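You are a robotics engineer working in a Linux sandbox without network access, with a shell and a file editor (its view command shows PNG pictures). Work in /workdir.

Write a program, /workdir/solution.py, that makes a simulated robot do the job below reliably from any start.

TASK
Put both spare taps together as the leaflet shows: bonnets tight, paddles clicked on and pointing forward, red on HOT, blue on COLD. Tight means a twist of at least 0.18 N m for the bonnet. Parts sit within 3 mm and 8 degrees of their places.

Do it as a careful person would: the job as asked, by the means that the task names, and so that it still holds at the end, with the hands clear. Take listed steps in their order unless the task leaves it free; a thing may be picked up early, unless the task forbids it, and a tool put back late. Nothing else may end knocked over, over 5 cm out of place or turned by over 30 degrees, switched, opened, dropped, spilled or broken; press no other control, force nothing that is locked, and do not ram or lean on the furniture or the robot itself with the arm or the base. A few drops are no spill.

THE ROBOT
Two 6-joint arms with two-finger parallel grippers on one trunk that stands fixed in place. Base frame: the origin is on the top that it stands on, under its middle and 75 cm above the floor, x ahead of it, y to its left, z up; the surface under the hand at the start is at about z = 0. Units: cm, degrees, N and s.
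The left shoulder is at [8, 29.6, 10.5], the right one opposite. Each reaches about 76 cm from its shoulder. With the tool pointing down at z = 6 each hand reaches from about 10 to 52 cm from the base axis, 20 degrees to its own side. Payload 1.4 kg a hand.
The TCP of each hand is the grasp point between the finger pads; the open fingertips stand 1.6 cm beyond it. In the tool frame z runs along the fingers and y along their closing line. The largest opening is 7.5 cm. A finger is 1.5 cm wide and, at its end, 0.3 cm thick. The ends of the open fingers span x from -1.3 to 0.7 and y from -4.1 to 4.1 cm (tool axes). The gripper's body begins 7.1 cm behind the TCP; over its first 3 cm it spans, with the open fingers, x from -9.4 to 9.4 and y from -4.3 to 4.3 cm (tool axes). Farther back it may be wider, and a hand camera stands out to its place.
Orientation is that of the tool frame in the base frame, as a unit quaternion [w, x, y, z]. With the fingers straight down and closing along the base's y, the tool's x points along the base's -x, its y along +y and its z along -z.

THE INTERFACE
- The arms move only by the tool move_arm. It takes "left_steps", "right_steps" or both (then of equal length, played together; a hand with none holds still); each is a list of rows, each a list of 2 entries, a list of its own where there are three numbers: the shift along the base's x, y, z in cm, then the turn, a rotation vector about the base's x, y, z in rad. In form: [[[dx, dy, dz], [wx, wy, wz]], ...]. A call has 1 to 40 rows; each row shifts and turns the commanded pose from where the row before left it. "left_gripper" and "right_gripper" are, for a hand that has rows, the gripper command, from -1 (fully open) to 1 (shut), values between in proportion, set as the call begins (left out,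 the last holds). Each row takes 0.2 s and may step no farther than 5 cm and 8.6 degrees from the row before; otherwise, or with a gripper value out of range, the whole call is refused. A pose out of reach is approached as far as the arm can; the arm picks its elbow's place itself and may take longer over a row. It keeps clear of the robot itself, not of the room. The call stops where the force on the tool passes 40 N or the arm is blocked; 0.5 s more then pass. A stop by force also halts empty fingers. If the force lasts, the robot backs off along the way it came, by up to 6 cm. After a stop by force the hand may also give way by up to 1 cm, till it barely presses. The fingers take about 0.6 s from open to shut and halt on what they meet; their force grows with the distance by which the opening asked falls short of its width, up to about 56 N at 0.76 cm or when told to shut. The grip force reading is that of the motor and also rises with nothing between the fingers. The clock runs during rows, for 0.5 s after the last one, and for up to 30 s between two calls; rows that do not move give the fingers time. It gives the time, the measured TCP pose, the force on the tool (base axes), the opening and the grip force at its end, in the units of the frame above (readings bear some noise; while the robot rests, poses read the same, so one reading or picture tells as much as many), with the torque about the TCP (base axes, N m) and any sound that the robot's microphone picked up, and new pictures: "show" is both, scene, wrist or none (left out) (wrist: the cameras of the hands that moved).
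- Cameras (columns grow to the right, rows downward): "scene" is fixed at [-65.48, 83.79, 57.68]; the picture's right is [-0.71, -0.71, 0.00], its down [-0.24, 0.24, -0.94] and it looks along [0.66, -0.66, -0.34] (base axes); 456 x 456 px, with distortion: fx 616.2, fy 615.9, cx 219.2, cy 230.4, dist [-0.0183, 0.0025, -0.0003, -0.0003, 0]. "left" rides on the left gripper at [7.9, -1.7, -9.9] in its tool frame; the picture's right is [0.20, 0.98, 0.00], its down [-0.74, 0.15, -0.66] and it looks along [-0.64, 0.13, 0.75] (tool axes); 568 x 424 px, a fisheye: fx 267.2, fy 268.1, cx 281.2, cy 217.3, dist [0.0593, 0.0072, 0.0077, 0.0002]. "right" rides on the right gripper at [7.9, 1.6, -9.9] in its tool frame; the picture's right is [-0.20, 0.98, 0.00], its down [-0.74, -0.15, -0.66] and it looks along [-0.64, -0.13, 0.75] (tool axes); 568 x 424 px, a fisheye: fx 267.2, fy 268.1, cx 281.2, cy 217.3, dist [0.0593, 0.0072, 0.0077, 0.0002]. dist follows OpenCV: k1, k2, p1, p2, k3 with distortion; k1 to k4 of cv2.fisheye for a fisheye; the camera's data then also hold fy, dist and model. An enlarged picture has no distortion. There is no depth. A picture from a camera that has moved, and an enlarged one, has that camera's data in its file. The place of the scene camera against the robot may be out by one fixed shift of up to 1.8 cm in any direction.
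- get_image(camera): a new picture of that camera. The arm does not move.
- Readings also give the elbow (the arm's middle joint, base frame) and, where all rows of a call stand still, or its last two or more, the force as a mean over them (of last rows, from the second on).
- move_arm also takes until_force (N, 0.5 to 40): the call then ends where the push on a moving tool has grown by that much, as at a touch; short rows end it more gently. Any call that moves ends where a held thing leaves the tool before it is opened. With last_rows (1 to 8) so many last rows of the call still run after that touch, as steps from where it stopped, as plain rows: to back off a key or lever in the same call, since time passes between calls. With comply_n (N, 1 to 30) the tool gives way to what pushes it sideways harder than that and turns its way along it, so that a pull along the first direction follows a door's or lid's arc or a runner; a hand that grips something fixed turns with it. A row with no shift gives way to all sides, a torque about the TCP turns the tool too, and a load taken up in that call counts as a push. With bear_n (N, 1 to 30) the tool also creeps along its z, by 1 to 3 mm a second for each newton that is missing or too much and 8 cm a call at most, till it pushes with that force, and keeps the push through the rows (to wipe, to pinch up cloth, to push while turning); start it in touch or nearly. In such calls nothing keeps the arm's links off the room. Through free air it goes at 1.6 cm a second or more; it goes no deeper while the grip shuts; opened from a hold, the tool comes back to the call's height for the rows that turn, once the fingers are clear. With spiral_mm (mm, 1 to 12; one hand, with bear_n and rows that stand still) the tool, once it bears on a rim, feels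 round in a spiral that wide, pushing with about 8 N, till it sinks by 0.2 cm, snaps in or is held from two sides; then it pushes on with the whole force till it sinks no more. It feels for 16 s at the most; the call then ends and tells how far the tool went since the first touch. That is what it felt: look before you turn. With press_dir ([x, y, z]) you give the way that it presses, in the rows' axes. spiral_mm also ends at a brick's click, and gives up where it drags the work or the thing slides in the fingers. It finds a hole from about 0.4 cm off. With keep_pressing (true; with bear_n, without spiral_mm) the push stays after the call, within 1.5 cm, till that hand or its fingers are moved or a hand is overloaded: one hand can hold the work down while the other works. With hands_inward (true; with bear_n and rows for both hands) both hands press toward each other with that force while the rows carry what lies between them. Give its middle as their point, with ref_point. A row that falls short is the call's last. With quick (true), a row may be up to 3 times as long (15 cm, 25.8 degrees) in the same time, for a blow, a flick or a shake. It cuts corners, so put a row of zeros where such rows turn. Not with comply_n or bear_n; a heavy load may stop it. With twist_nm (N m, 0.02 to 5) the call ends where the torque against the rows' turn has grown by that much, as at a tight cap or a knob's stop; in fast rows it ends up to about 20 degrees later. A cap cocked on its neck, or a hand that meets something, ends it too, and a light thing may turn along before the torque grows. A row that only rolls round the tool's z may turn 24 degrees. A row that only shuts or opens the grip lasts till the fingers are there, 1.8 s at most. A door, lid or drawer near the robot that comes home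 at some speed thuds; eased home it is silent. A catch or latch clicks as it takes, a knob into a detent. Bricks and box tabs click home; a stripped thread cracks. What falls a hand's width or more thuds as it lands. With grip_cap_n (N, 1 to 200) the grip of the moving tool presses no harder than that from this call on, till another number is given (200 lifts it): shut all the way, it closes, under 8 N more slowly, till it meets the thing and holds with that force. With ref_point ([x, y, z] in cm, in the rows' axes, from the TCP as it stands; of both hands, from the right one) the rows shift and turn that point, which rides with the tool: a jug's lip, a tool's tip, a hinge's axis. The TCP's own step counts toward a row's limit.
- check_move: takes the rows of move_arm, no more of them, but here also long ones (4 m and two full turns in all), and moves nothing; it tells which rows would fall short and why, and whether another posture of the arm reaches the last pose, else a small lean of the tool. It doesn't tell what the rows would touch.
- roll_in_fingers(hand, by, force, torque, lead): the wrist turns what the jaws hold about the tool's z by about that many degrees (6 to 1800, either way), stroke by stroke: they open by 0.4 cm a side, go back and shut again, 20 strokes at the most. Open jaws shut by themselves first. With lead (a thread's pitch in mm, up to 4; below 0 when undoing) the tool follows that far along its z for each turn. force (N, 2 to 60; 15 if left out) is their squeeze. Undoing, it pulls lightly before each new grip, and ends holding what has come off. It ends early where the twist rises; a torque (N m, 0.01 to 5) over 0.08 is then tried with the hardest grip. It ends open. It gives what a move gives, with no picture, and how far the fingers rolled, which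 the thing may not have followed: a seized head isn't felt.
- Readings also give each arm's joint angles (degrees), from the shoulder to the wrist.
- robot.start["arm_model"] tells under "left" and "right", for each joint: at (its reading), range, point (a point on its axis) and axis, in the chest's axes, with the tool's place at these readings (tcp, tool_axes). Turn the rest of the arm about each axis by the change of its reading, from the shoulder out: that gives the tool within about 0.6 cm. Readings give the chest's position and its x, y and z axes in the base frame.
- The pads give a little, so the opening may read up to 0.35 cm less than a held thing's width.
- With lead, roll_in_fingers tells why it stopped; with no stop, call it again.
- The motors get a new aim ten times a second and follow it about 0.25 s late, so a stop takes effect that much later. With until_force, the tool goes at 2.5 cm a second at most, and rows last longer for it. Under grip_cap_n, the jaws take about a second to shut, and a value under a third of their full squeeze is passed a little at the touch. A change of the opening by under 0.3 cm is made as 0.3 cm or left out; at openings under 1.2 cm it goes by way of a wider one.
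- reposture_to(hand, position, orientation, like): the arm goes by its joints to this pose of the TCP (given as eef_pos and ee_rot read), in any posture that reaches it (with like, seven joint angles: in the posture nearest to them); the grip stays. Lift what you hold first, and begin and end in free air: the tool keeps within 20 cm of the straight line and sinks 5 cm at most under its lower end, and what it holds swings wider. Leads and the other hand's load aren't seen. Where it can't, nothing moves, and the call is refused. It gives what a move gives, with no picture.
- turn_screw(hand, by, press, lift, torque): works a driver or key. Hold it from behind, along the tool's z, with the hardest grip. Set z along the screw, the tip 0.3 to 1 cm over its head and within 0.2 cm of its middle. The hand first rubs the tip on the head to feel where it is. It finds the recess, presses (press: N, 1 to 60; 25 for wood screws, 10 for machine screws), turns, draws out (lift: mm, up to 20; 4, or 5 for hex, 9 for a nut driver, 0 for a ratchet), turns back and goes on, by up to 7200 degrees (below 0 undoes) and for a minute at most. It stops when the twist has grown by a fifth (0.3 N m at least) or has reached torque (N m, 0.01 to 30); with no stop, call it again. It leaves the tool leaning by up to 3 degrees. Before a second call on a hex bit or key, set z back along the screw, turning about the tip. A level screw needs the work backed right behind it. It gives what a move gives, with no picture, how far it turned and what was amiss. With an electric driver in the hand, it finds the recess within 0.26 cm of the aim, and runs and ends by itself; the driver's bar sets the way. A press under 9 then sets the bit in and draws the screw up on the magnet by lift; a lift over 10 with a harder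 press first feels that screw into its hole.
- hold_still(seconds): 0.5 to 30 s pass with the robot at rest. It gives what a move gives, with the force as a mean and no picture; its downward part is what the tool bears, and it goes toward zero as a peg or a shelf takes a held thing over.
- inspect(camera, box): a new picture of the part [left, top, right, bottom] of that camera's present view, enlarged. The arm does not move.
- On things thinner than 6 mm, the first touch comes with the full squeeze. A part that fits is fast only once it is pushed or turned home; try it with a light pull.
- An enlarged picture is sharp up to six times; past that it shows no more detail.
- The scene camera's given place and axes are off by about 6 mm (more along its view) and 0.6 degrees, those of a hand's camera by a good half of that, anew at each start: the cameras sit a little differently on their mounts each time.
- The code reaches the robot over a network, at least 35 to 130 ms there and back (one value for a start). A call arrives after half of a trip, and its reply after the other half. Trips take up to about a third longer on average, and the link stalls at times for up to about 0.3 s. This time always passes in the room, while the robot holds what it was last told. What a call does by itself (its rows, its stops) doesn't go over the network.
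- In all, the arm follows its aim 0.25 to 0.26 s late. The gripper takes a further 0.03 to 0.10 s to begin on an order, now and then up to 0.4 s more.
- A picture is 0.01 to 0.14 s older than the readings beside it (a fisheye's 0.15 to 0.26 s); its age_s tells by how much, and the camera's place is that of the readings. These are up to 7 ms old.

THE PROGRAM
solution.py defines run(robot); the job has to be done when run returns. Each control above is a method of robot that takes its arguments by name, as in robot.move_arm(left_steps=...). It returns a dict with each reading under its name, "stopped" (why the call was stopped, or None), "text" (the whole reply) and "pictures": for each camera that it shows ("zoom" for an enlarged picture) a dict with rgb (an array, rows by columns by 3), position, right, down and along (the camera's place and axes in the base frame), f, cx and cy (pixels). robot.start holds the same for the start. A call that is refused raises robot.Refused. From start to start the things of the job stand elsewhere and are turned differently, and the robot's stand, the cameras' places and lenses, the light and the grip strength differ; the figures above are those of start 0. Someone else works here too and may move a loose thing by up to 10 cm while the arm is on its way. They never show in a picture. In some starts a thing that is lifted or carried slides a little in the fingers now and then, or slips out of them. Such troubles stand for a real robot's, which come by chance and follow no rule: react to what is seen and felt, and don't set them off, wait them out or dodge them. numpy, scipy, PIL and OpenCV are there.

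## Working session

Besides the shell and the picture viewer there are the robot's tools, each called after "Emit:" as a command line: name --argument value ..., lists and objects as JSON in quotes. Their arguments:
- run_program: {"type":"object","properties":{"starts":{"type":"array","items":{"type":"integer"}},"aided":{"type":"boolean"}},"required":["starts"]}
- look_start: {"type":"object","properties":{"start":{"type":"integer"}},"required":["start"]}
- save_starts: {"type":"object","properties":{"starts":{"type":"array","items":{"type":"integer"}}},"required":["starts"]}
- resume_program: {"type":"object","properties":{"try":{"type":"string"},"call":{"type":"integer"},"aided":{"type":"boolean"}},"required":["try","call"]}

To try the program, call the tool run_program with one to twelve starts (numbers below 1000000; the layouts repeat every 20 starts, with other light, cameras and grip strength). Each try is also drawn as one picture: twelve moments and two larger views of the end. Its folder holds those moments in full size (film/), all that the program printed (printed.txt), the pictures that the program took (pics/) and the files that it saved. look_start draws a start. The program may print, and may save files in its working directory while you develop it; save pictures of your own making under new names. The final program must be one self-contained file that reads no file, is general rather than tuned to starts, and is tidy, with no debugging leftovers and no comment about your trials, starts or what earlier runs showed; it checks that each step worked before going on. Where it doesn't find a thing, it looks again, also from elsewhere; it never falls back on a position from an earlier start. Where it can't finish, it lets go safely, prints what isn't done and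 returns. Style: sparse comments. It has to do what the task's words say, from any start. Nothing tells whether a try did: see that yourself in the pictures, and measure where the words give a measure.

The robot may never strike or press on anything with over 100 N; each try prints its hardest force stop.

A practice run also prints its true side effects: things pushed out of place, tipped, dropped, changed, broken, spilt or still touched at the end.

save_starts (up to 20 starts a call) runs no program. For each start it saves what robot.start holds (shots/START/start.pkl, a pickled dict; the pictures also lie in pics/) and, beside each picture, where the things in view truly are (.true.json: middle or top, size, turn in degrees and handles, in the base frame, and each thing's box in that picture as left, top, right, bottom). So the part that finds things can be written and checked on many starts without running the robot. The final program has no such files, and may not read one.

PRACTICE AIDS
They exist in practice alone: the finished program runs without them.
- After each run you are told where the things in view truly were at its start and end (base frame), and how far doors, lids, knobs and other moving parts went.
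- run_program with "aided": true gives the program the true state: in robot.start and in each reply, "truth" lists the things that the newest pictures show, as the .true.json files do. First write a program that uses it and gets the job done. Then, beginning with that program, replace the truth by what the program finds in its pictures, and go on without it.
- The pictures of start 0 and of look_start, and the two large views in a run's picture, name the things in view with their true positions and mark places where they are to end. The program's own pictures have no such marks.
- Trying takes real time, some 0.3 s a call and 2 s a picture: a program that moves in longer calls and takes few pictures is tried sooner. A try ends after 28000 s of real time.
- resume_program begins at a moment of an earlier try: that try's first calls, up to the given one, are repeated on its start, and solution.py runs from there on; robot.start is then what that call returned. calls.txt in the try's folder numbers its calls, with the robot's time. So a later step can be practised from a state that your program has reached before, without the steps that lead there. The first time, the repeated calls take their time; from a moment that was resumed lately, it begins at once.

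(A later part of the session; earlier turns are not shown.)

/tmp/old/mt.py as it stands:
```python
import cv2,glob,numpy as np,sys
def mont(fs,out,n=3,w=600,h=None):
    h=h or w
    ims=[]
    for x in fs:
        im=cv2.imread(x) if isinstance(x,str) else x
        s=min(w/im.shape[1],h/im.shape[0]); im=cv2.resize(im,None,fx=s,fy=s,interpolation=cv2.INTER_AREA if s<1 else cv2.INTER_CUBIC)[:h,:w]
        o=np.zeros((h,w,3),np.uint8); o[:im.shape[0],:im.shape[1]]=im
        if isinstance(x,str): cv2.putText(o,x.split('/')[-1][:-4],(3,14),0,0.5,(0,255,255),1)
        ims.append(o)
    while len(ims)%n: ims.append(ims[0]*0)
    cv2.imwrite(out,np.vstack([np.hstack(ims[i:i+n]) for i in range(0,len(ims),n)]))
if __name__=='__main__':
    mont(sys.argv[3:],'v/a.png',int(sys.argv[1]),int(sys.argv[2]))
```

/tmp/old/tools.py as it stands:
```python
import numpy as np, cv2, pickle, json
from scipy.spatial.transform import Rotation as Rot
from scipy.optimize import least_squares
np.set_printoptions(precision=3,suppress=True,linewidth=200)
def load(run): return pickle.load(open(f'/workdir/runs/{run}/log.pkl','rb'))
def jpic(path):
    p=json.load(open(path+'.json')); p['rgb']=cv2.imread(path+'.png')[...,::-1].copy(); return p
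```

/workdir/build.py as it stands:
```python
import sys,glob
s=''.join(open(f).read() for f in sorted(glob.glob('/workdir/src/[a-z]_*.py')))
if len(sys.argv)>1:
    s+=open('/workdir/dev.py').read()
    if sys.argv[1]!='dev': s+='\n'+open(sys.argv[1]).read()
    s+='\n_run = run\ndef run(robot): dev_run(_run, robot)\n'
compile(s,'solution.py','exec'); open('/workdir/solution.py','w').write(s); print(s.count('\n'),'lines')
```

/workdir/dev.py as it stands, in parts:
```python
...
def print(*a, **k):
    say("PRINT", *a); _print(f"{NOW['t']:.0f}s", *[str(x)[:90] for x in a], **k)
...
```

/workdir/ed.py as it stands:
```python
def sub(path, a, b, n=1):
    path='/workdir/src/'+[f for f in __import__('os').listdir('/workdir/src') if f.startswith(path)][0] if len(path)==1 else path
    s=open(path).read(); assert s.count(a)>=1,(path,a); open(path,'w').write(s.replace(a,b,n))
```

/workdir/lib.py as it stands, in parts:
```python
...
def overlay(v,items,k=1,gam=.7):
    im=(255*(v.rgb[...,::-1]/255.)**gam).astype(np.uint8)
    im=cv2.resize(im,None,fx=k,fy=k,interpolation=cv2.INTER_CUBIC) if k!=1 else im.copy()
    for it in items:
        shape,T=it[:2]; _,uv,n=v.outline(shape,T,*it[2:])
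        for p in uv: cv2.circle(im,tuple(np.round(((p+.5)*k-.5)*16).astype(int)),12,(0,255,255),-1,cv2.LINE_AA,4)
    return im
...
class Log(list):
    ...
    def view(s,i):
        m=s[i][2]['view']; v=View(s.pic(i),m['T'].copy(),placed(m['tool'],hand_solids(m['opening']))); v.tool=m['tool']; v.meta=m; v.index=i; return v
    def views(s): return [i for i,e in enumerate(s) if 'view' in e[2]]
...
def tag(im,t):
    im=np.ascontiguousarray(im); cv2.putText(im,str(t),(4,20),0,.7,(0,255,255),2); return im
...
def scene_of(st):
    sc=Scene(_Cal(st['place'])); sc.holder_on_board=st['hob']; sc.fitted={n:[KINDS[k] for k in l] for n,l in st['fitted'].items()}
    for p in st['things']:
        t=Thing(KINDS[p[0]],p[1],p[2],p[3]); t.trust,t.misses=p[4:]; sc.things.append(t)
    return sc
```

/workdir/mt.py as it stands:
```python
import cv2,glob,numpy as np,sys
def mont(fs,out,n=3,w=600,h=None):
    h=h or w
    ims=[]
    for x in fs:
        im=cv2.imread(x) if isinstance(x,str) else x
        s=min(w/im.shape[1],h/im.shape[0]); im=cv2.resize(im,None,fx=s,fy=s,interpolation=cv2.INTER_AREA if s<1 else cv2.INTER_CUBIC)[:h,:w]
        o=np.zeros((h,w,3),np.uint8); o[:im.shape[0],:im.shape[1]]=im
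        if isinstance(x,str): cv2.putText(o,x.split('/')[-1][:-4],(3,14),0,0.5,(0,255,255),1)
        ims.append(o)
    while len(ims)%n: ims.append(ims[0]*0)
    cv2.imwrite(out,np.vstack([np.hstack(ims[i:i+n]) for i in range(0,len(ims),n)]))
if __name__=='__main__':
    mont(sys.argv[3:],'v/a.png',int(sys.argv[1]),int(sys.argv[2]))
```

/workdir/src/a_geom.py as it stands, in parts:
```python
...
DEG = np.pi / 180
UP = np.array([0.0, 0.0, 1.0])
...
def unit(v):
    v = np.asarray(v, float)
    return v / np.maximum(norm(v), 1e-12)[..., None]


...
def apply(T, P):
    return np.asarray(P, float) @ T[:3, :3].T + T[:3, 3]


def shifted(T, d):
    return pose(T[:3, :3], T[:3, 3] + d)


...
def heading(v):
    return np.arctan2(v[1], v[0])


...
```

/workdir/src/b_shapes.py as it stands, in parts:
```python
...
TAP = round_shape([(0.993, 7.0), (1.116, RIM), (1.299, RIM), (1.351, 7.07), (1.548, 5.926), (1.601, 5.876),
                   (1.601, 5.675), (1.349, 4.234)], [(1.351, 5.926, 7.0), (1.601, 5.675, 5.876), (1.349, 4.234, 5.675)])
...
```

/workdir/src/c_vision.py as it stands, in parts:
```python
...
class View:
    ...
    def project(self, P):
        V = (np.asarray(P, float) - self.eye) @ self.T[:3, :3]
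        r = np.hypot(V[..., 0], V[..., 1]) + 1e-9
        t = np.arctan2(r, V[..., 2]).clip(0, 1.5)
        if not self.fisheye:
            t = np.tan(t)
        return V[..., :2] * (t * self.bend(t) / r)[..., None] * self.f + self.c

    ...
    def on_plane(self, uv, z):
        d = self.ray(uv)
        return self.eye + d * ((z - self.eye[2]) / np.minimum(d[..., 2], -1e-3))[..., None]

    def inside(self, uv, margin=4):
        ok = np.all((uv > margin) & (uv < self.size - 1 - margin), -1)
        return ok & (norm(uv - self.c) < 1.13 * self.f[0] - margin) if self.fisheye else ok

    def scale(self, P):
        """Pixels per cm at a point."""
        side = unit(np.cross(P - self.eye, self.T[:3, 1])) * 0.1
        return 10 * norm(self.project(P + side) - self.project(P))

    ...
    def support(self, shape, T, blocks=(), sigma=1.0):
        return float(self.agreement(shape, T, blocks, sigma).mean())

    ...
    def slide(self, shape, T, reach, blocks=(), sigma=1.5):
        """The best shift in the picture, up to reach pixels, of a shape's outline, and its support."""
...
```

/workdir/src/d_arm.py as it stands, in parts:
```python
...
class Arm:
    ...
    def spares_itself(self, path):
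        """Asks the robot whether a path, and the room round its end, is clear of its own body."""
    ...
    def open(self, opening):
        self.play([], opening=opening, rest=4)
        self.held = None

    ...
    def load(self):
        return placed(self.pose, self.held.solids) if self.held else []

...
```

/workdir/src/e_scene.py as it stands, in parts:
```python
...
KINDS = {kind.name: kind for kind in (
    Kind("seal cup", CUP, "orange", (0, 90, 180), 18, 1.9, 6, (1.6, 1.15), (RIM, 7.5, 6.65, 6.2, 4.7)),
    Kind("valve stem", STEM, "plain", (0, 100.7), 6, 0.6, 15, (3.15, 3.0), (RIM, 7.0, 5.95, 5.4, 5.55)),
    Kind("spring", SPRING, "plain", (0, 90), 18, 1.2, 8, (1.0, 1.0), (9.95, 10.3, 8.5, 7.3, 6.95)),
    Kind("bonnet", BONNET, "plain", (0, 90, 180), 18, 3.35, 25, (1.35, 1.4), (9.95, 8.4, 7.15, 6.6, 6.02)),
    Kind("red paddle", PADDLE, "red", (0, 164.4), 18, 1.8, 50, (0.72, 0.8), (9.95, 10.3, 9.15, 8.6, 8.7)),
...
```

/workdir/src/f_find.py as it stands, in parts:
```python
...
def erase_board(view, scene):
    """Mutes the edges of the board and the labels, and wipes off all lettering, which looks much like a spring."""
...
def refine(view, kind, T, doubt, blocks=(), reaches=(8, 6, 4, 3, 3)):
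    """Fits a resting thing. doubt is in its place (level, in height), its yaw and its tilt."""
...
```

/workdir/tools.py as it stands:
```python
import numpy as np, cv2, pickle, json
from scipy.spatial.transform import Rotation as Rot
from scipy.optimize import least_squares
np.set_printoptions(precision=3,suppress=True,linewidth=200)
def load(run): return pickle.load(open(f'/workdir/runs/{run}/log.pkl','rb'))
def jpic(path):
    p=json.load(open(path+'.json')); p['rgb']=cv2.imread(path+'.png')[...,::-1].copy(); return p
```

```bash
cd /workdir; sed -n 1,170p src/b_shapes.py; grep "relocate.*spring.*lean \(8\|9\)" runs/02[67]_*/trace.txt runs/031_*/trace.txt | cut -c1-170
```

```text
# ---------------------------------------------------------------- shapes
# An edge sample is a row of point, tangent and kind. The side that is lighter, redder or bluer
# lies to the left of the tangent. A TEXTURE sample has a sure direction but no sure place.

LIGHT, RED, BLUE, ANY, TEXTURE = range(5)


def line(a, b, n, kind=ANY):
    a, b = np.array(a, float), np.array(b, float)
    t = 0.04 + 0.92 * (np.arange(n) + 0.5) / n
    return np.c_[a + t[:, None] * (b - a), np.tile(unit(b - a), (n, 1)), np.full(n, kind)]


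def chain(corners, step, kind=ANY):
    corners = np.array(corners, float)
    return np.vstack([line(a, b, int(norm(b - a) / step) + 1, kind) for a, b in zip(corners, corners[1:])])


def rectangle(x0, x1, y0, y1, z, step, kind):
    return chain([(x0, y0, z), (x1, y0, z), (x1, y1, z), (x0, y1, z), (x0, y0, z)], step, kind)


def ring(r, z, step=0.12, kind=ANY, way=1):
    n = int(2 * np.pi * r / step)
    a = np.arange(n) * 2 * np.pi / n
    c, s = np.cos(a), np.sin(a)
    return np.c_[r * c, r * s, z + 0 * a, -way * s, way * c, 0 * a, np.full(n, kind)]


def moved(T, edges):
    return np.c_[apply(T, edges[:, :3]), edges[:, 3:6] @ T[:3, :3].T, edges[:, 6]]


class Shape:
    """Fixed edges, round walls (radius, foot, top) about z, and further solids."""
    wiry, blur = False, 1.5

    def __init__(self, edges, walls=(), solids=()):
        self.fixed = np.vstack(edges)
        self.walls = walls
        self.solids = [cylinder(*w) for w in walls] + list(solids)

    def edges(self, eye):
        end_on = np.abs(self.fixed[:, 3:6] @ unit(eye)) > 0.87
        found, far = [self.fixed[self.wiry | ~end_on]], np.hypot(eye[0], eye[1])
        for r, z0, z1 in self.walls:
            if far > 1.5 * r:
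                for a in heading(eye) + np.array([1, -1]) * np.arccos(r / far):
                    x, y = r * np.cos(a), r * np.sin(a)
                    found.append(chain([(x, y, z0), (x, y, z1)], 0.12))
        found = np.vstack(found)
        return found[~hidden(found[:, :3], eye, self.solids, -0.025)]


class Hollow(Shape):
    """A round shape whose lining shows only through its mouths, of a radius and at two heights."""

    def __init__(self, edges, walls, solids, lining, radius, mouths):
        super().__init__(edges, walls, solids)
        self.lining, self.radius, self.mouths = np.vstack(lining), radius, mouths

    def edges(self, eye):
        sight = eye - self.lining[:, :3]
        exits = self.lining[:, :3] + sight * ((np.clip(eye[2], *self.mouths) - self.lining[:, 2]) / sight[:, 2])[:, None]
        return np.vstack([super().edges(eye), self.lining[norm(exits[:, :2]) < self.radius]])


class Coil(Hollow):
    """Wire wound about z, which shows as a texture."""
    wiry, blur = True, 1.0

    def __init__(self, outer, inner, length):
        turns = np.linspace(0.1, length - 0.08, 8)
        edges = [ring(outer, z, 0.12, ANY if z in turns[[0, -1]] else TEXTURE) for z in turns]
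        edges += [ring(inner + 0.04, z) for z in (0.02, length)]
        lining = [ring(inner, z, 0.12, TEXTURE) for z in turns]
        super().__init__(edges, [(outer, turns[0], turns[-1])], [], lining, inner - 0.03, (0, length))


class Squeezed(Shape):
    """A soft shape, narrowed along its y."""

    def __init__(self, shape, share):
        self.shape, self.scale = shape, np.array([1, min(share, 1), 1])

    def edges(self, eye):
        found = self.shape.edges(eye / self.scale)
        return np.c_[found[:, :3] * self.scale, unit(found[:, 3:6] * self.scale), found[:, 6]]


class Landmarks(Shape):
    """The board's outline and some marks on it, sampled evenly as seen from the eye."""

    def edges(self, eye):
        outline = BOARD.copy()
        outline[((eye - outline[:, :3]) * np.cross(UP, outline[:, 3:6])).sum(1) > 0, 2] = 0.05
        found = np.vstack([outline, self.fixed])
        sight = found[:, :3] - eye
        span = MARK_STEP * norm(np.cross(found[:, 3:6], unit(sight))) / norm(sight)
        found = found[np.diff(np.floor(np.cumsum(span) / 0.022), prepend=0) > 0]
        return found[~hidden(found[:, :3], eye, self.solids, -0.025)]


def round_shape(rings, walls):
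    return Shape([ring(*r) for r in rings], walls)


BOARD_TOP, PLATE_TOP = 0.5, 1.6
RIM = 7.12
TAPS = {"HOT": np.array([-0.215, 5.0, 0]), "COLD": np.array([-0.215, -5.0, 0])}
HOLDER_SOLIDS = [box(-5, 5, -10, 10, 0, PLATE_TOP - 0.08), box(2.9, 3.8, -8.5, 8.5, 0, 5.85)] + [
    solid for x, y, _ in TAPS.values()
    for solid in (cylinder(1.35, 4.2, RIM, x, y), cylinder(1.65, 5.75, 6.05, x, y),
                  cylinder(0.55, 2.6, 4.2, x, y), box(x, 3, y - 0.7, y + 0.7, 4.2, 5.6))]
TAP_WALL = [solid for a in np.arange(12) * np.pi / 6 for solid in placed(pose(turn(a * UP)), [box(1.05, 1.3, -0.35, 0.35, 4.2, 7.05)])]
MARK_STEP = 0.2
LABELS = np.vstack([rectangle(-4.595, -2.765, 2.19, 7.795, PLATE_TOP, MARK_STEP, RED),
                    rectangle(-4.595, -2.765, -7.795, -2.19, PLATE_TOP, MARK_STEP, BLUE)])
BOARD = rectangle(-12.445, 12.47, 28.915, -28.915, 0.4, MARK_STEP, LIGHT)
TAG = rectangle(-12.075, -10.85, -6.0, 6.0, BOARD_TOP, MARK_STEP, LIGHT)

FINGER = np.array([(0.70, 0.30, 1.35), (0.74, 0.757, -1.31), (0.78, 2.22, -4.85),
                   (0.65, 0.0, 1.45), (-0.58, -0.035, 1.26), (-4.31, 0.15, -3.06)])
FINGER_PARTS = [
    [(0.66, 0, 1.55), (0.68, 0.28, 1.55), (-0.56, 0, 1.55), (-0.56, 0.28, 1.55),
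     (0.74, 0.03, -1.3), (0.74, 0.76, -1.3), (-2.85, 0.08, -1.3), (-2.85, 0.6, -1.3)],
    [(0.74, 0.03, -1.3), (0.74, 0.76, -1.3), (-2.85, 0.08, -1.3), (-2.85, 0.6, -1.3),
     (0.78, 0.2, -4.85), (0.78, 2.22, -4.85), (-6.2, 0.2, -4.85), (-6.2, 1.2, -4.85)],
    [(0.8, 0.2, -4.85), (0.8, 2.3, -4.85), (-6.2, 0.2, -4.0), (-9.4, 0.2, -4.85), (-9.4, 0.8, -4.85),
     (0.8, 0.2, -7.1), (0.8, 2.3, -7.1), (-9.4, 0.2, -6), (-9.4, 0.8, -6)]]
FINGER_SOLIDS = {s: [hull(np.array(p) * [1, s, 1]) for p in FINGER_PARTS] for s in (1, -1)}
PALM = box(-9.4, 1.1, -4.5, 4.5, -10, -5.8)


def hand_solids(opening):
    return [PALM] + [solid for s in (1, -1) for solid in placed(pose(p=(0, s * opening / 2, 0)), FINGER_SOLIDS[s])]


def finger_outline(opening):
    """The outline of the open fingers as the hand's own camera sees it."""
    found = []
    for s in (1, -1):
        tip, kink, root, pad, heel, back = (FINGER + [0, opening / 2, 0]) * [1, s, 1]
        for corners in ((tip, kink, root), (back, heel, pad)):
            found.append(chain(corners[::s], 0.12, LIGHT))
        found.append(line(*[pad + [0, s * 0.02, 0], pad + [0, s * 0.08, 0]][::s], 4, LIGHT))
    return Shape(found)


def paddle_shape():
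    top = np.array([(0.6, -0.6, 1.38), (2.6, -1.7, 1.0), (4.99, -1.385, 0.43),
                    (4.99, 1.385, 0.43), (2.6, 1.7, 1.0), (0.6, 0.6, 1.38)])
    low = top - 0.37 * UP
    edges = [ring(0.9, 0.108), ring(0.9, 1.5), ring(0.8, 1.6), chain(top, 0.14), chain(low, 0.14), chain(top[[1, 4]], 0.2)]
    return Shape(edges, [(0.9, 0.108, 1.5)], [hull(np.vstack([top[i], low[i]])) for i in ([0, 1, 4, 5], [1, 2, 3, 4])])


CUP = Hollow([ring(0.75, 0), ring(0.953, 0.2), ring(0.953, 0.62, 0.06, TEXTURE), ring(0.953, 1.95), ring(0.903, 2), ring(0.62, 2)],
             [(0.953, 0.2, 1.95)], [cylinder(0.75, 0, 0.3), cylinder(0.903, 1.8, 2)], [ring(0.5, 1.88)], 0.62, (-99, 2))
STEM = round_shape([(0.85, 1.17), (0.85, 1.42), (0.3, 4.29), (0.2, 4.395), (0.46, 0.1)],
                   [(0.85, 1.17, 1.42), (0.3, 1.42, 4.29), (0.46, 0.1, 1.17)])
SPRING = Coil(0.595, 0.46, 1.42)
BONNET = round_shape([(1.38, 0.04), (1.69, 0.02), (1.695, 2.55), (1.645, 2.61), (0.373, 2.575),
                      (0.373, 2.575, 0.06, TEXTURE), (1.69, 2.28, 0.1, TEXTURE)], [(1.69, 0.02, 2.55)])
PADDLE = paddle_shape()
TAP = round_shape([(0.993, 7.0), (1.116, RIM), (1.299, RIM), (1.351, 7.07), (1.548, 5.926), (1.601, 5.876),
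                   (1.601, 5.675), (1.349, 4.234)], [(1.351, 5.926, 7.0), (1.601, 5.675, 5.876), (1.349, 4.234, 5.675)])
SOCKET = round_shape([(1.0, 0.0), (1.0, 0.82), (0.5, 0.82)], [(1.0, 0.0, 0.82)])
PEG = round_shape([(0.3, 0.0), (0.3, 0.6)], [(0.3, 0.0, 0.6)])
runs/027_start280/trace.txt:[225 c225 311s]   relocate 225 spring [26.46 31.45  0.56] lean 90 yaw 94 sc 0.38 [-0.88  2.33 -0.  ]
runs/027_start280/trace.txt:[226 c226 311s]   relocate 226 spring [26.45 31.55  0.56] lean 90 yaw 95 sc 0.35 [-0.02  1.06  0.02]
runs/027_start280/trace.txt:[228 c228 342s]   relocate 228 spring [26.51 31.43  0.56] lean 90 yaw 95 sc 0.38 [ 0.56 -1.27 -0.03]
runs/031_start327/trace.txt:[307 c307 487s]   relocate 307 spring [20.4  36.42  0.59] lean 90 yaw 117 sc 0.34 [-1.86  0.59 -0.09]
runs/031_start327/trace.txt:[393 c393 752s]   relocate 393 spring [20.7  36.34  0.57] lean 90 yaw 123 sc 0.31 [ 2.85 -2.58 -0.1 ]
runs/031_start327/trace.txt:[463 c463 968s]   relocate 463 spring [20.51 36.53  0.54] lean 90 yaw 119 sc 0.32 [ 0.71 -0.2  -0.04]
runs/031_start327/trace.txt:[475 c475 1028s]   relocate 475 spring [20.51 36.52  0.57] lean 90 yaw 119 sc 0.33 [ 0.95 -0.74 -0.05]
runs/031_start327/trace.txt:[476 c476 1028s]   relocate 476 spring [20.55 36.47  0.56] lean 90 yaw 124 sc 0.31 [ 1.39 -1.24 -0.17]
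runs/031_start327/trace.txt:[502 c502 1148s]   relocate 502 spring [20.32 36.61  0.55] lean 90 yaw 123 sc 0.34 [-3.39  2.12 -0.06]
runs/031_start327/trace.txt:[572 c572 1316s]   relocate 572 spring [20.46 36.39  0.56] lean 90 yaw 118 sc 0.32 [ 0.2  -0.79 -0.08]
runs/031_start327/trace.txt:[585 c585 1390s]   relocate 585 spring [20.57 36.49  0.55] lean 90 yaw 124 sc 0.31 [ 1.46 -1.22 -0.14]
runs/031_start327/trace.txt:[622 c622 1560s]   relocate 622 spring [20.56 36.44  0.54] lean 90 yaw 122 sc 0.37 [ 2.08 -2.05 -0.09]
```

```bash
cd /workdir; cat > t86.py <<'EOF'
from lib import *
import sys
L=Log('031_start327'); K=KINDS['spring']
rng=np.random.default_rng(0)
for i in (307,308,381,382,393,394,475,476):
    v=L.view(i); sc=scene_of(v.meta['state']); erase_board(v,sc)
    T0=[T for n,T in v.meta['drawn'] if n=='spring'][-1]
    out=[]
    for sg in (1.0,1.5,2.0):
        def go(T,reach=0.5):
            c=apply(T,K.middle); s=v.scale(c)
            shift,sup=v.slide(K.shape,T,8*np.ceil(reach*s/8),(),sg)
            T=shifted(T,v.on_plane(v.project(c)+shift,c[2])-c)
            T=refine(v,K,T,(0.5,0.05,0.15,0.002),())
            return v.support(K.shape,T,(),sg),T
        s,T=go(T0)
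        side=v.T[:3,0]*[1,1,0]; up=-v.T[:3,1]*[1,1,0]
        blank=[go(shifted(T0,d))[0] for d in (2.2*unit(up),-2.2*unit(up), 2.2*unit(up)+1.2*unit(side), 2.2*unit(up)-1.2*unit(side))]
        out.append(f"{sg}: {s:.2f} at {apply(T,K.middle)[:2].round(2)} yaw {heading(T[:3,2])/DEG:.0f} blank {max(blank):.2f}")
    print(i, round(v.scale(T0[:3,3])), v.rgb.shape, ' | '.join(out))
EOF
timeout 300 python3 t86.py
```

```text
307 48 (568, 568, 3) 1.0: 0.34 at [20.42 36.4 ] yaw 120 blank 0.03 | 1.5: 0.36 at [20.31 36.57] yaw 121 blank 0.05 | 2.0: 0.36 at [20.55 36.21] yaw 118 blank 0.09
308 92 (568, 568, 3) 1.0: 0.27 at [20.38 36.72] yaw 117 blank 0.01 | 1.5: 0.34 at [20.41 36.41] yaw 118 blank 0.01 | 2.0: 0.37 at [20.41 36.41] yaw 118 blank 0.03
381 49 (568, 568, 3) 1.0: 0.33 at [20.28 36.64] yaw 128 blank 0.03 | 1.5: 0.35 at [20.29 36.63] yaw 126 blank 0.08 | 2.0: 0.33 at [20.35 36.64] yaw 132 blank 0.10
382 90 (568, 568, 3) 1.0: 0.27 at [20.32 36.59] yaw 120 blank 0.01 | 1.5: 0.34 at [20.44 36.39] yaw 121 blank 0.01 | 2.0: 0.37 at [20.42 36.35] yaw 118 blank 0.02
393 48 (568, 568, 3) 1.0: 0.33 at [20.62 36.29] yaw 121 blank 0.08 | 1.5: 0.37 at [20.75 36.38] yaw 123 blank 0.09 | 2.0: 0.41 at [20.72 36.42] yaw 119 blank 0.11
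394 90 (568, 568, 3) 1.0: 0.30 at [20.53 36.46] yaw 123 blank 0.01 | 1.5: 0.33 at [20.63 36.3 ] yaw 122 blank 0.03 | 2.0: 0.37 at [20.63 36.31] yaw 120 blank 0.06
475 48 (568, 568, 3) 1.0: 0.35 at [20.74 36.45] yaw 120 blank 0.01 | 1.5: 0.41 at [20.51 36.51] yaw 119 blank 0.06 | 2.0: 0.42 at [20.54 36.48] yaw 123 blank 0.10
476 88 (568, 568, 3) 1.0: 0.32 at [20.55 36.47] yaw 124 blank 0.01 | 1.5: 0.36 at [20.55 36.47] yaw 124 blank 0.01 | 2.0: 0.38 at [20.55 36.48] yaw 124 blank 0.01
```

```bash
cd /workdir; python3 - <<'EOF'
from ed import sub
sub('f', "return seen if seen.score > max(0.75 * kind.least, 0.31) else None", "return seen if seen.score > max(0.75 * kind.least, 0.31 * abs(T[2, 2])) else None")
sub('d', '''    def spares_itself(self, path):
        """Asks the robot whether a path, and the room round its end, is clear of its own body."""''', '''    def spares_itself(self, path, margin=0.0):
        """Asks the robot whether a path, and a margin round its end, is clear of its own body."""''')
sub('d', "around = [shifted(end, 0.7 * (inward + s * np.cross(UP, inward))) for s in (1, -1)]", "around = [shifted(end, margin * (inward + s * np.cross(UP, inward))) for s in (1, -1) if margin]")
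sub('g', "[step.tap is not None:])", "[step.tap is not None:], 0.7)")
EOF
cat runs/031_start308/printed.txt; cat runs/031_start316/printed.txt; grep -n "PRINT\|choose\|put_down\|insert\|search\|map " runs/031_start308/trace.txt | cut -c1-190 | sed -n '1,200p' | awk '/insist|PRINT|choose|put_down|insert|search|spring/' | head -70
```

```text
224s stopped in row 7 (right hand): the held thing left the tool; trying again
321s no way found to get the part onto a tap; trying again
321s no way found to get the part onto a tap; trying again
410s no spring is to be had; trying again
410s no way found to get the part onto a tap; trying again
410s no way found to get the part onto a tap; trying again
743s stopped in row 5 (left hand): the held thing left the tool; trying again
1086s both taps are put together
1086s real 2838 cpu 248 calls 599
111s the seal cup did not go onto the HOT tap; trying again
124s the seal cup did not go onto the HOT tap; trying again
286s no valve stem is to be had; trying again
390s the left arm finds no clear way; trying again
416s stopped in row 18 (left hand): the held thing left the tool; trying again
935s both taps are put together
935s real 2371 cpu 192 calls 539
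27:[46 c46 67s]   map spring [23.93 20.27  1.2 ] lean 0 yaw -0 sc 0.60 trust 36
35:[47 c47 67s]  choose right cost 0.0 G [ 27.55 -21.82   3.2 ] yaw 21 pitch -0  seal cup [ 27.55 -21.82   1.45] lean 0 yaw 0 sc 0.91
41:[51 c51 72s]  choose right cost 0.0 G [ 27.59 -21.83   3.19] yaw 21 pitch -0  seal cup [ 27.59 -21.83   1.44] lean 0 yaw -0 sc 0.83
46:[57 c57 82s]  insert right cost 0.0 G [ 28.14 -13.17   8.9 ] yaw 37 pitch 0 COLD
59:[72 c72 98s]  choose right cost 0.9 G [ 22.66 -25.22   3.24] yaw 16 pitch -0  seal cup [ 22.66 -25.22   1.49] lean 0 yaw 0 sc 0.84
65:[78 c78 102s]  choose right cost 0.9 G [ 22.73 -25.22   3.18] yaw 16 pitch -0  seal cup [ 22.73 -25.22   1.43] lean 0 yaw 0 sc 0.84
70:[84 c84 114s]  insert right cost 0.9 G [28.19 -3.11  8.76] yaw 51 pitch -1 HOT
84:[100 c100 130s]  choose right cost 0.1 G [ 25.43 -29.83   4.76] yaw 1 pitch -0  valve stem [ 25.42 -29.83   2.7 ] lean 0 yaw 0 sc 0.81
90:[106 c106 137s]  choose right cost 0.1 G [ 25.41 -29.81   4.78] yaw 1 pitch -0  valve stem [ 25.41 -29.81   2.72] lean 0 yaw 0 sc 0.87
95:[112 c112 147s]  insert right cost 0.0 G [ 28.09 -13.2    9.56] yaw 37 pitch -1 COLD
107:[124 c124 159s]  choose left cost 2.3 G [21.93 16.22  4.79] yaw -41 pitch 15  valve stem [22.06 16.11  2.74] lean 0 yaw 0 sc 0.85
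114:[129 c129 169s]  choose left cost 2.3 G [21.97 16.15  4.74] yaw -41 pitch 15  valve stem [22.09 16.04  2.7 ] lean 0 yaw 0 sc 0.86
119:[136 c136 182s]  insert left cost 1.5 G [28.04 -3.07  9.47] yaw -56 pitch 14 HOT
138:[157 c157 201s]  choose right cost 2.7 G [ 19.41 -30.52   2.63] yaw -17 pitch -0  spring [ 19.41 -30.52   1.2 ] lean 0 yaw 0 sc 0.64
143:[166 c166 212s]  choose right cost 2.7 G [ 19.4  -30.51   2.61] yaw -17 pitch -0  spring [ 19.4  -30.51   1.18] lean 0 yaw -0 sc 0.58
148:[172 c172 222s]  insert right cost 1.8 G [ 28.07 -13.24   9.45] yaw 37 pitch -0 COLD
150:[174 c174 224s] PRINT stopped in row 7 (right hand): the held thing left the tool; trying again
152:[177 c177 229s]  search spring
153:[177 c177 229s]  choose left cost 4.7 G [23.94 20.26  2.61] yaw -28 pitch -0  spring [23.94 20.26  1.18] lean 0 yaw 0 sc 0.55
158:[184 c184 243s]  choose left cost 4.5 G [23.97 20.27  2.59] yaw -43 pitch -0  spring [23.97 20.27  1.16] lean 0 yaw -0 sc 0.55
164:[193 c193 263s]  put_down left cost 3.9 G [18.3  -0.16  2.6 ] yaw -60 pitch -0 
170:[200 c200 280s]  choose right cost 2.0 G [18.35 -0.17  2.65] yaw 53 pitch -0  spring [18.35 -0.17  1.22] lean 0 yaw -60 sc 1.00
175:[206 c206 295s]  choose right cost 2.3 G [18.17 -0.04  2.59] yaw 53 pitch -0  spring [18.17 -0.04  1.16] lean 0 yaw 0 sc 0.62
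180:[212 c212 304s]  insert right cost 2.6 G [ 27.97 -13.19   9.48] yaw 7 pitch 0 COLD
193:[225 c225 321s] PRINT no way found to get the part onto a tap; trying again
195:[225 c225 321s] PRINT no way found to get the part onto a tap; trying again
197:[225 c225 321s]  search spring
236:[278 c278 400s]   map spring [31.09  9.43  1.07] lean 90 yaw 89 sc 0.34 trust 10
244:[281 c281 410s] PRINT no spring is to be had; trying again
246:[281 c281 410s] PRINT no way found to get the part onto a tap; trying again
248:[281 c281 410s] PRINT no way found to get the part onto a tap; trying again
250:[281 c281 410s]  search spring
277:[318 c318 470s]   map spring [31.09  9.43  1.07] lean 90 yaw 89 sc 0.34 trust 10
282:[318 c318 470s]   map spring [ 20.86 -29.6    1.2 ] lean 0 yaw 0 sc 0.64 trust 26
283:[321 c321 470s]  choose right cost 5.5 G [ 20.86 -29.43   2.62] yaw -88 pitch 15  spring [ 20.86 -29.6    1.2 ] lean 0 yaw 0 sc 0.64
288:[329 c329 493s]  choose right cost 5.5 G [ 20.84 -29.44   2.58] yaw -88 pitch 15  spring [ 20.84 -29.62   1.16] lean 0 yaw -0 sc 0.63
293:[335 c335 517s]  insert right cost 2.3 G [28.02 -3.32  9.41] yaw 50 pitch 15 HOT
309:[353 c353 541s]  choose right cost 0.0 G [ 31.69 -24.82   3.09] yaw 11 pitch -0  bonnet [ 31.69 -24.82   1.91] lean 0 yaw -0 sc 0.83
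314:[357 c357 547s]  choose right cost 0.0 G [ 31.76 -24.83   3.02] yaw 11 pitch -0  bonnet [ 31.76 -24.83   1.84] lean 0 yaw -0 sc 0.88
319:[363 c363 557s]  insert right cost 0.0 G [ 28.04 -13.23   8.96] yaw 37 pitch -1 COLD
352:[425 c425 721s]  choose left cost 2.5 G [32.27  9.45  3.02] yaw -38 pitch 15  bonnet [32.41  9.35  1.84] lean 0 yaw 0 sc 0.81
357:[431 c431 733s]  choose left cost 2.5 G [32.25  9.5   3.  ] yaw -38 pitch 15  bonnet [32.38  9.39  1.82] lean 0 yaw 0 sc 0.91
363:[437 c437 743s] PRINT stopped in row 5 (left hand): the held thing left the tool; trying again
365:[440 c440 748s]  search bonnet
368:[443 c443 752s]   map spring [31.09  9.43  1.07] lean 90 yaw 89 sc 0.34 trust 10
372:[443 c443 752s]  choose left cost 3.2 G [33.15  8.64  3.06] yaw -38 pitch 15  bonnet [33.29  8.53  1.88] lean 0 yaw -0 sc 0.81
377:[447 c447 760s]  choose left cost 3.0 G [33.23  8.66  3.  ] yaw -53 pitch 15  bonnet [33.33  8.52  1.82] lean 0 yaw 0 sc 0.90
383:[456 c456 774s]  insert left cost 2.0 G [28.   -3.13  9.03] yaw -26 pitch 15 HOT
423:[527 c527 956s]  choose right cost 4.0 G [ 19.45 -16.74   2.33] yaw -79 pitch 0  red paddle [ 19.05 -14.74   1.28] lean 1 yaw 101 sc 0.88
428:[533 c533 963s]  choose right cost 4.0 G [ 19.5  -16.87   2.22] yaw -79 pitch 0  red paddle [ 19.11 -14.86   1.17] lean 0 yaw 101 sc 0.90
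433:[539 c539 972s]  insert right cost 1.6 G [28.15 -3.15 10.55] yaw 1 pitch -0 HOT
445:[552 c552 987s]  choose left cost 9.5 G [31.25 22.27  1.76] yaw -113 pitch 5  blue paddle [30.33 20.08  0.82] lean 5 yaw -113 sc 0.81
450:[558 c558 1005s]  choose left cost 9.3 G [30.92 21.69  1.86] yaw 68 pitch 25  blue paddle [30.25 20.06  1.  ] lean 5 yaw -112 sc 0.84
456:[567 c567 1030s]  put_down left cost 4.7 G [20.01  4.82  2.34] yaw 1 pitch 30 
462:[574 c574 1042s]  choose right cost 2.1 G [20.4   4.83  2.37] yaw -0 pitch 0  blue paddle [18.36  4.83  1.33] lean 0 yaw -180 sc 1.00
467:[580 c580 1056s]  choose right cost 2.1 G [20.27  4.98  2.25] yaw -0 pitch 2  blue paddle [18.25  4.99  1.15] lean 2 yaw 180 sc 0.91
472:[587 c587 1067s]  insert right cost 0.7 G [ 28.21 -13.17  10.31] yaw 1 pitch 0 COLD
483:[599 c599 1086s] PRINT both taps are put together
484:[599 c599 1086s] PRINT real 2838 cpu 248 calls 599
```

```bash
cd /workdir; grep -n "PRINT\|choose\|put_down\|insert\|search\|map valve\|sight.*valve" runs/031_start316/trace.txt | cut -c1-190 | head -48; python3 - <<'EOF'
import json,glob
for f in glob.glob('/workdir/shots/16/pics/*scene*.true.json')[:1]:
    d=json.load(open(f))
    for t in (d['things'] if isinstance(d,dict) else d): print(t['name'], t.get('centre') or t.get('middle'))
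EOF
```

```text
13:[32 c32 49s]   sight 32 valve stem 0.78; blue paddle 0.77; spring 0.41
18:[39 c39 60s]   sight 39 valve stem 0.83; blue paddle 0.74; spring 0.56; bonnet 0.84
28:[51 c51 74s]   map valve stem [27.45 27.88  2.78] lean 0 yaw -0 sc 0.83 trust 70
38:[51 c51 74s]  choose left cost 0.1 G [16.94  2.33  3.21] yaw -68 pitch -0  seal cup [16.94  2.33  1.46] lean 0 yaw 0 sc 0.58
43:[57 c57 90s]  choose left cost 0.1 G [17.    2.2   3.19] yaw -68 pitch -0  seal cup [17.    2.2   1.44] lean 0 yaw -0 sc 0.72
48:[63 c63 100s]  insert left cost 0.1 G [28.48  6.71  8.81] yaw -47 pitch -0 HOT
62:[76 c76 111s] PRINT the seal cup did not go onto the HOT tap; trying again
64:[78 c78 116s]  insert left cost 1.9 G [28.21  6.81  8.69] yaw -18 pitch 14 HOT
74:[87 c87 124s] PRINT the seal cup did not go onto the HOT tap; trying again
76:[89 c89 128s]  insert left cost 1.9 G [28.25  6.98  8.61] yaw -47 pitch 19 HOT
93:[107 c107 144s]  choose right cost 0.6 G [18.56 -6.62  3.23] yaw 62 pitch -0  seal cup [18.56 -6.62  1.48] lean 0 yaw 0 sc 0.83
98:[113 c113 156s]  choose right cost 0.6 G [18.58 -6.6   3.22] yaw 62 pitch -0  seal cup [18.58 -6.6   1.47] lean 0 yaw -0 sc 0.81
103:[119 c119 165s]  insert right cost 0.6 G [28.26 -3.31  8.88] yaw 49 pitch 0 COLD
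116:[131 c131 178s]  choose left cost 0.2 G [27.45 27.88  4.84] yaw -21 pitch -0  valve stem [27.45 27.88  2.78] lean 0 yaw -0 sc 0.83
118:[136 c136 188s]   sight 136 valve stem 0.85
121:[137 c137 188s]  choose left cost 0.2 G [27.37 27.9   4.95] yaw -21 pitch -0  valve stem [27.37 27.9   2.89] lean 0 yaw -0 sc 0.85
126:[143 c143 197s]  insert left cost 0.1 G [28.44  6.76  9.62] yaw -47 pitch -1 HOT
144:[162 c162 215s]  search valve stem
186:[208 c208 286s] PRINT no valve stem is to be had; trying again
188:[208 c208 286s]  search valve stem
194:[218 c218 308s]   sight 218 spring 0.42; valve stem 0.70
201:[218 c218 308s]   map valve stem [ 18.52 -23.51   2.76] lean 0 yaw -0 sc 0.70 trust 24
202:[221 c221 308s]  choose right cost 2.1 G [ 18.52 -23.51   4.81] yaw 72 pitch -0  valve stem [ 18.52 -23.51   2.76] lean 0 yaw -0 sc 0.70
204:[227 c227 321s]   sight 227 spring 0.64; red paddle 0.91; valve stem 0.86
209:[231 c231 321s]  choose right cost 2.1 G [ 18.45 -23.22   4.8 ] yaw 74 pitch -0  valve stem [ 18.45 -23.22   2.75] lean 0 yaw -0 sc 0.86
214:[237 c237 333s]  insert right cost 0.8 G [28.3  -3.25  9.63] yaw 64 pitch -0 COLD
230:[255 c255 349s]  choose right cost 2.8 G [ 17.29 -14.71   2.63] yaw 54 pitch -0  spring [ 17.29 -14.71   1.2 ] lean 0 yaw 0 sc 0.64
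235:[261 c261 355s]  choose right cost 2.9 G [ 17.35 -14.69   2.6 ] yaw 53 pitch -0  spring [ 17.35 -14.69   1.17] lean 0 yaw 0 sc 0.62
240:[267 c267 365s]  insert right cost 2.3 G [28.24 -3.32  9.42] yaw 49 pitch -0 COLD
255:[283 c283 383s]  choose left cost 4.3 G [35.21 28.44  2.63] yaw -78 pitch -15  spring [35.17 28.61  1.2 ] lean 0 yaw 0 sc 0.64
256:[284 c284 390s] PRINT the left arm finds no clear way; trying again
258:[284 c284 390s]  choose left cost 4.6 G [35.16 28.44  2.63] yaw -93 pitch -15  spring [35.17 28.61  1.2 ] lean 0 yaw 0 sc 0.64
263:[289 c289 402s]  choose left cost 4.6 G [35.15 28.41  2.56] yaw -93 pitch -15  spring [35.16 28.58  1.13] lean 0 yaw 0 sc 0.70
268:[295 c295 412s]  insert left cost 3.1 G [28.52  6.76  9.37] yaw 43 pitch -15 HOT
270:[296 c296 416s] PRINT stopped in row 18 (left hand): the held thing left the tool; trying again
272:[299 c299 420s]  search spring
280:[302 c302 424s]  choose left cost 2.8 G [29.81 19.67  2.65] yaw -8 pitch -0  spring [29.81 19.67  1.22] lean 0 yaw -0 sc 0.36
286:[306 c306 432s]  choose left cost 2.2 G [29.51 19.53  2.62] yaw -9 pitch -0  spring [29.52 19.53  1.19] lean 0 yaw 0 sc 0.67
291:[312 c312 442s]  insert left cost 2.1 G [28.44  6.76  9.42] yaw -62 pitch -0 HOT
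308:[329 c329 463s]  choose left cost 0.1 G [28.87 15.32  3.05] yaw -33 pitch -0  bonnet [28.86 15.32  1.86] lean 0 yaw -0 sc 0.92
313:[333 c333 468s]  choose left cost 0.1 G [28.89 15.3   3.03] yaw -33 pitch -0  bonnet [28.88 15.3   1.84] lean 0 yaw 0 sc 0.90
318:[339 c339 477s]  insert left cost 0.1 G [28.46  6.75  9.07] yaw -47 pitch -1 HOT
355:[406 c406 646s]  choose right cost 1.0 G [ 31.21 -12.56   3.04] yaw 35 pitch -0  bonnet [ 31.21 -12.56   1.85] lean 0 yaw 0 sc 0.83
360:[412 c412 656s]  choose right cost 1.0 G [ 31.23 -12.6    3.04] yaw 35 pitch -0  bonnet [ 31.23 -12.6    1.86] lean 0 yaw -0 sc 0.83
365:[418 c418 669s]  insert right cost 1.2 G [28.28 -3.31  9.07] yaw 94 pitch -0 COLD
404:[483 c483 834s]  choose right cost 4.4 G [ 27.43 -17.59   2.33] yaw 72 pitch 15  red paddle [ 26.85 -19.38   1.21] lean 1 yaw -108 sc 0.91
409:[487 c487 838s]  choose right cost 4.5 G [ 27.37 -17.53   2.33] yaw 72 pitch 16  red paddle [ 26.8  -19.3    1.26] lean 1 yaw -108 sc 0.91
414:[493 c493 848s]  insert right cost 3.9 G [28.25  6.71 10.34] yaw -0 pitch 15 HOT
seal cup [16.8, 2.3, 1.5]
valve stem [26.8, 28.2, 2.7]
spring [34.5, 29.1, 1.2]
seal cup [18.6, -6.6, 1.5]
valve stem [18.8, -23.2, 2.7]
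spring [17.5, -14.7, 1.2]
bonnet [28.5, 15.6, 1.8]
red paddle [27.1, -19.3, 1.3]
bonnet [31.4, -12.3, 1.8]
blue paddle [20.6, 33.4, 1.1]
leaflet [57.4, -21.4, 13.3]
blue cold water paddle [45.0, 34.8, 20.0]
tap holder [28.5, 2.0, 3.8]
tap kit board [28.5, 2.0, 0.7]
drip tray grille [48.2, 40.2, 2.8]
red hot water paddle [45.4, 45.1, 20.0]
```

```bash
cd /workdir; cat > t87.py <<'EOF'
from lib import *
import sys
# t87 RUN x y z lo hi : crops of views with a sight call that show a point
L=Log(sys.argv[1]); p=np.array(list(map(float,sys.argv[2:5]))); lo,hi=map(int,sys.argv[5:7]); ims=[]
for i in L.views():
    if lo<=i<=hi and L[i][0]=='inspect':
        v=L.view(i); uv=v.project(p)
        if v.inside(uv,-10) and (p-v.eye)@v.T[:3,2]>0:
            items=[(TAP if n=='tap' else KINDS[n].shape,T) for n,T in v.meta['drawn']]
            im=overlay(v,items); cv2.circle(im,tuple(uv.astype(int)),int(2.5*v.scale(p)),(0,0,255),1); ims.append(tag(im,i))
print(len(ims)); mont(ims,'v/a.png',3,520)
EOF
timeout 200 python3 t87.py 031_start316 18.45 -23.22 2.0 14 218
```

```text
3
```

View /workdir/v/a.png

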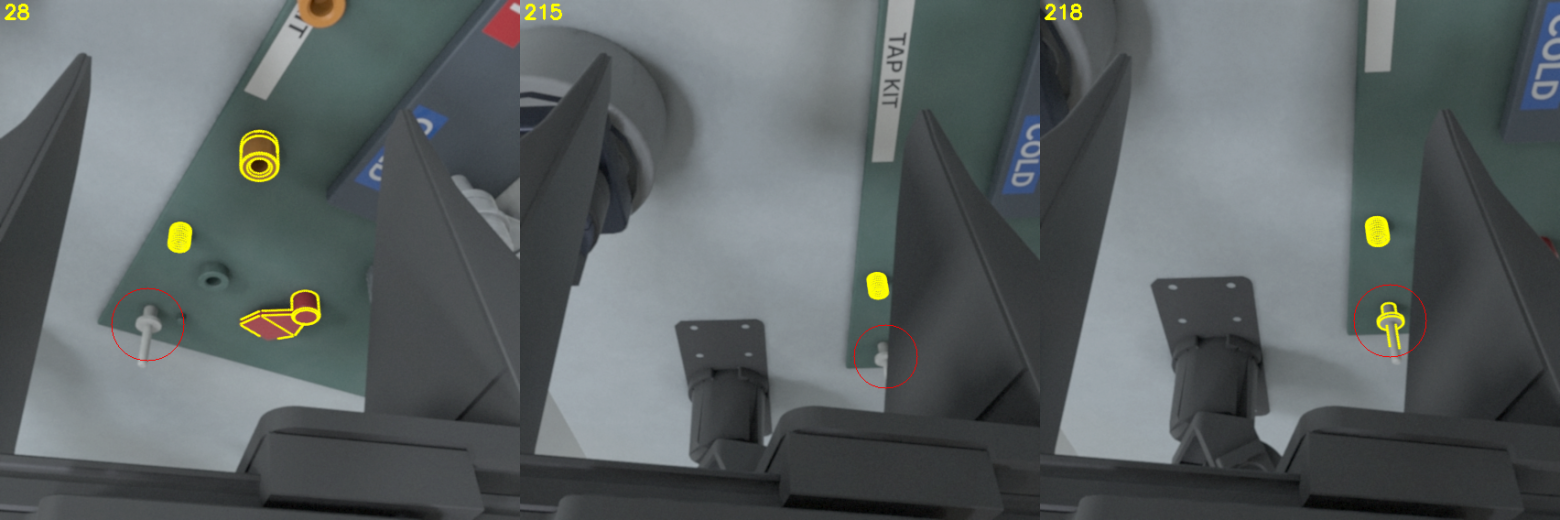

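```bash
cd /workdir; python3 build.py dev; python3 -c "import ast;ast.parse(open('solution.py').read())"; wc -l solution.py
```

```text
2254 lines
2254 solution.py
```

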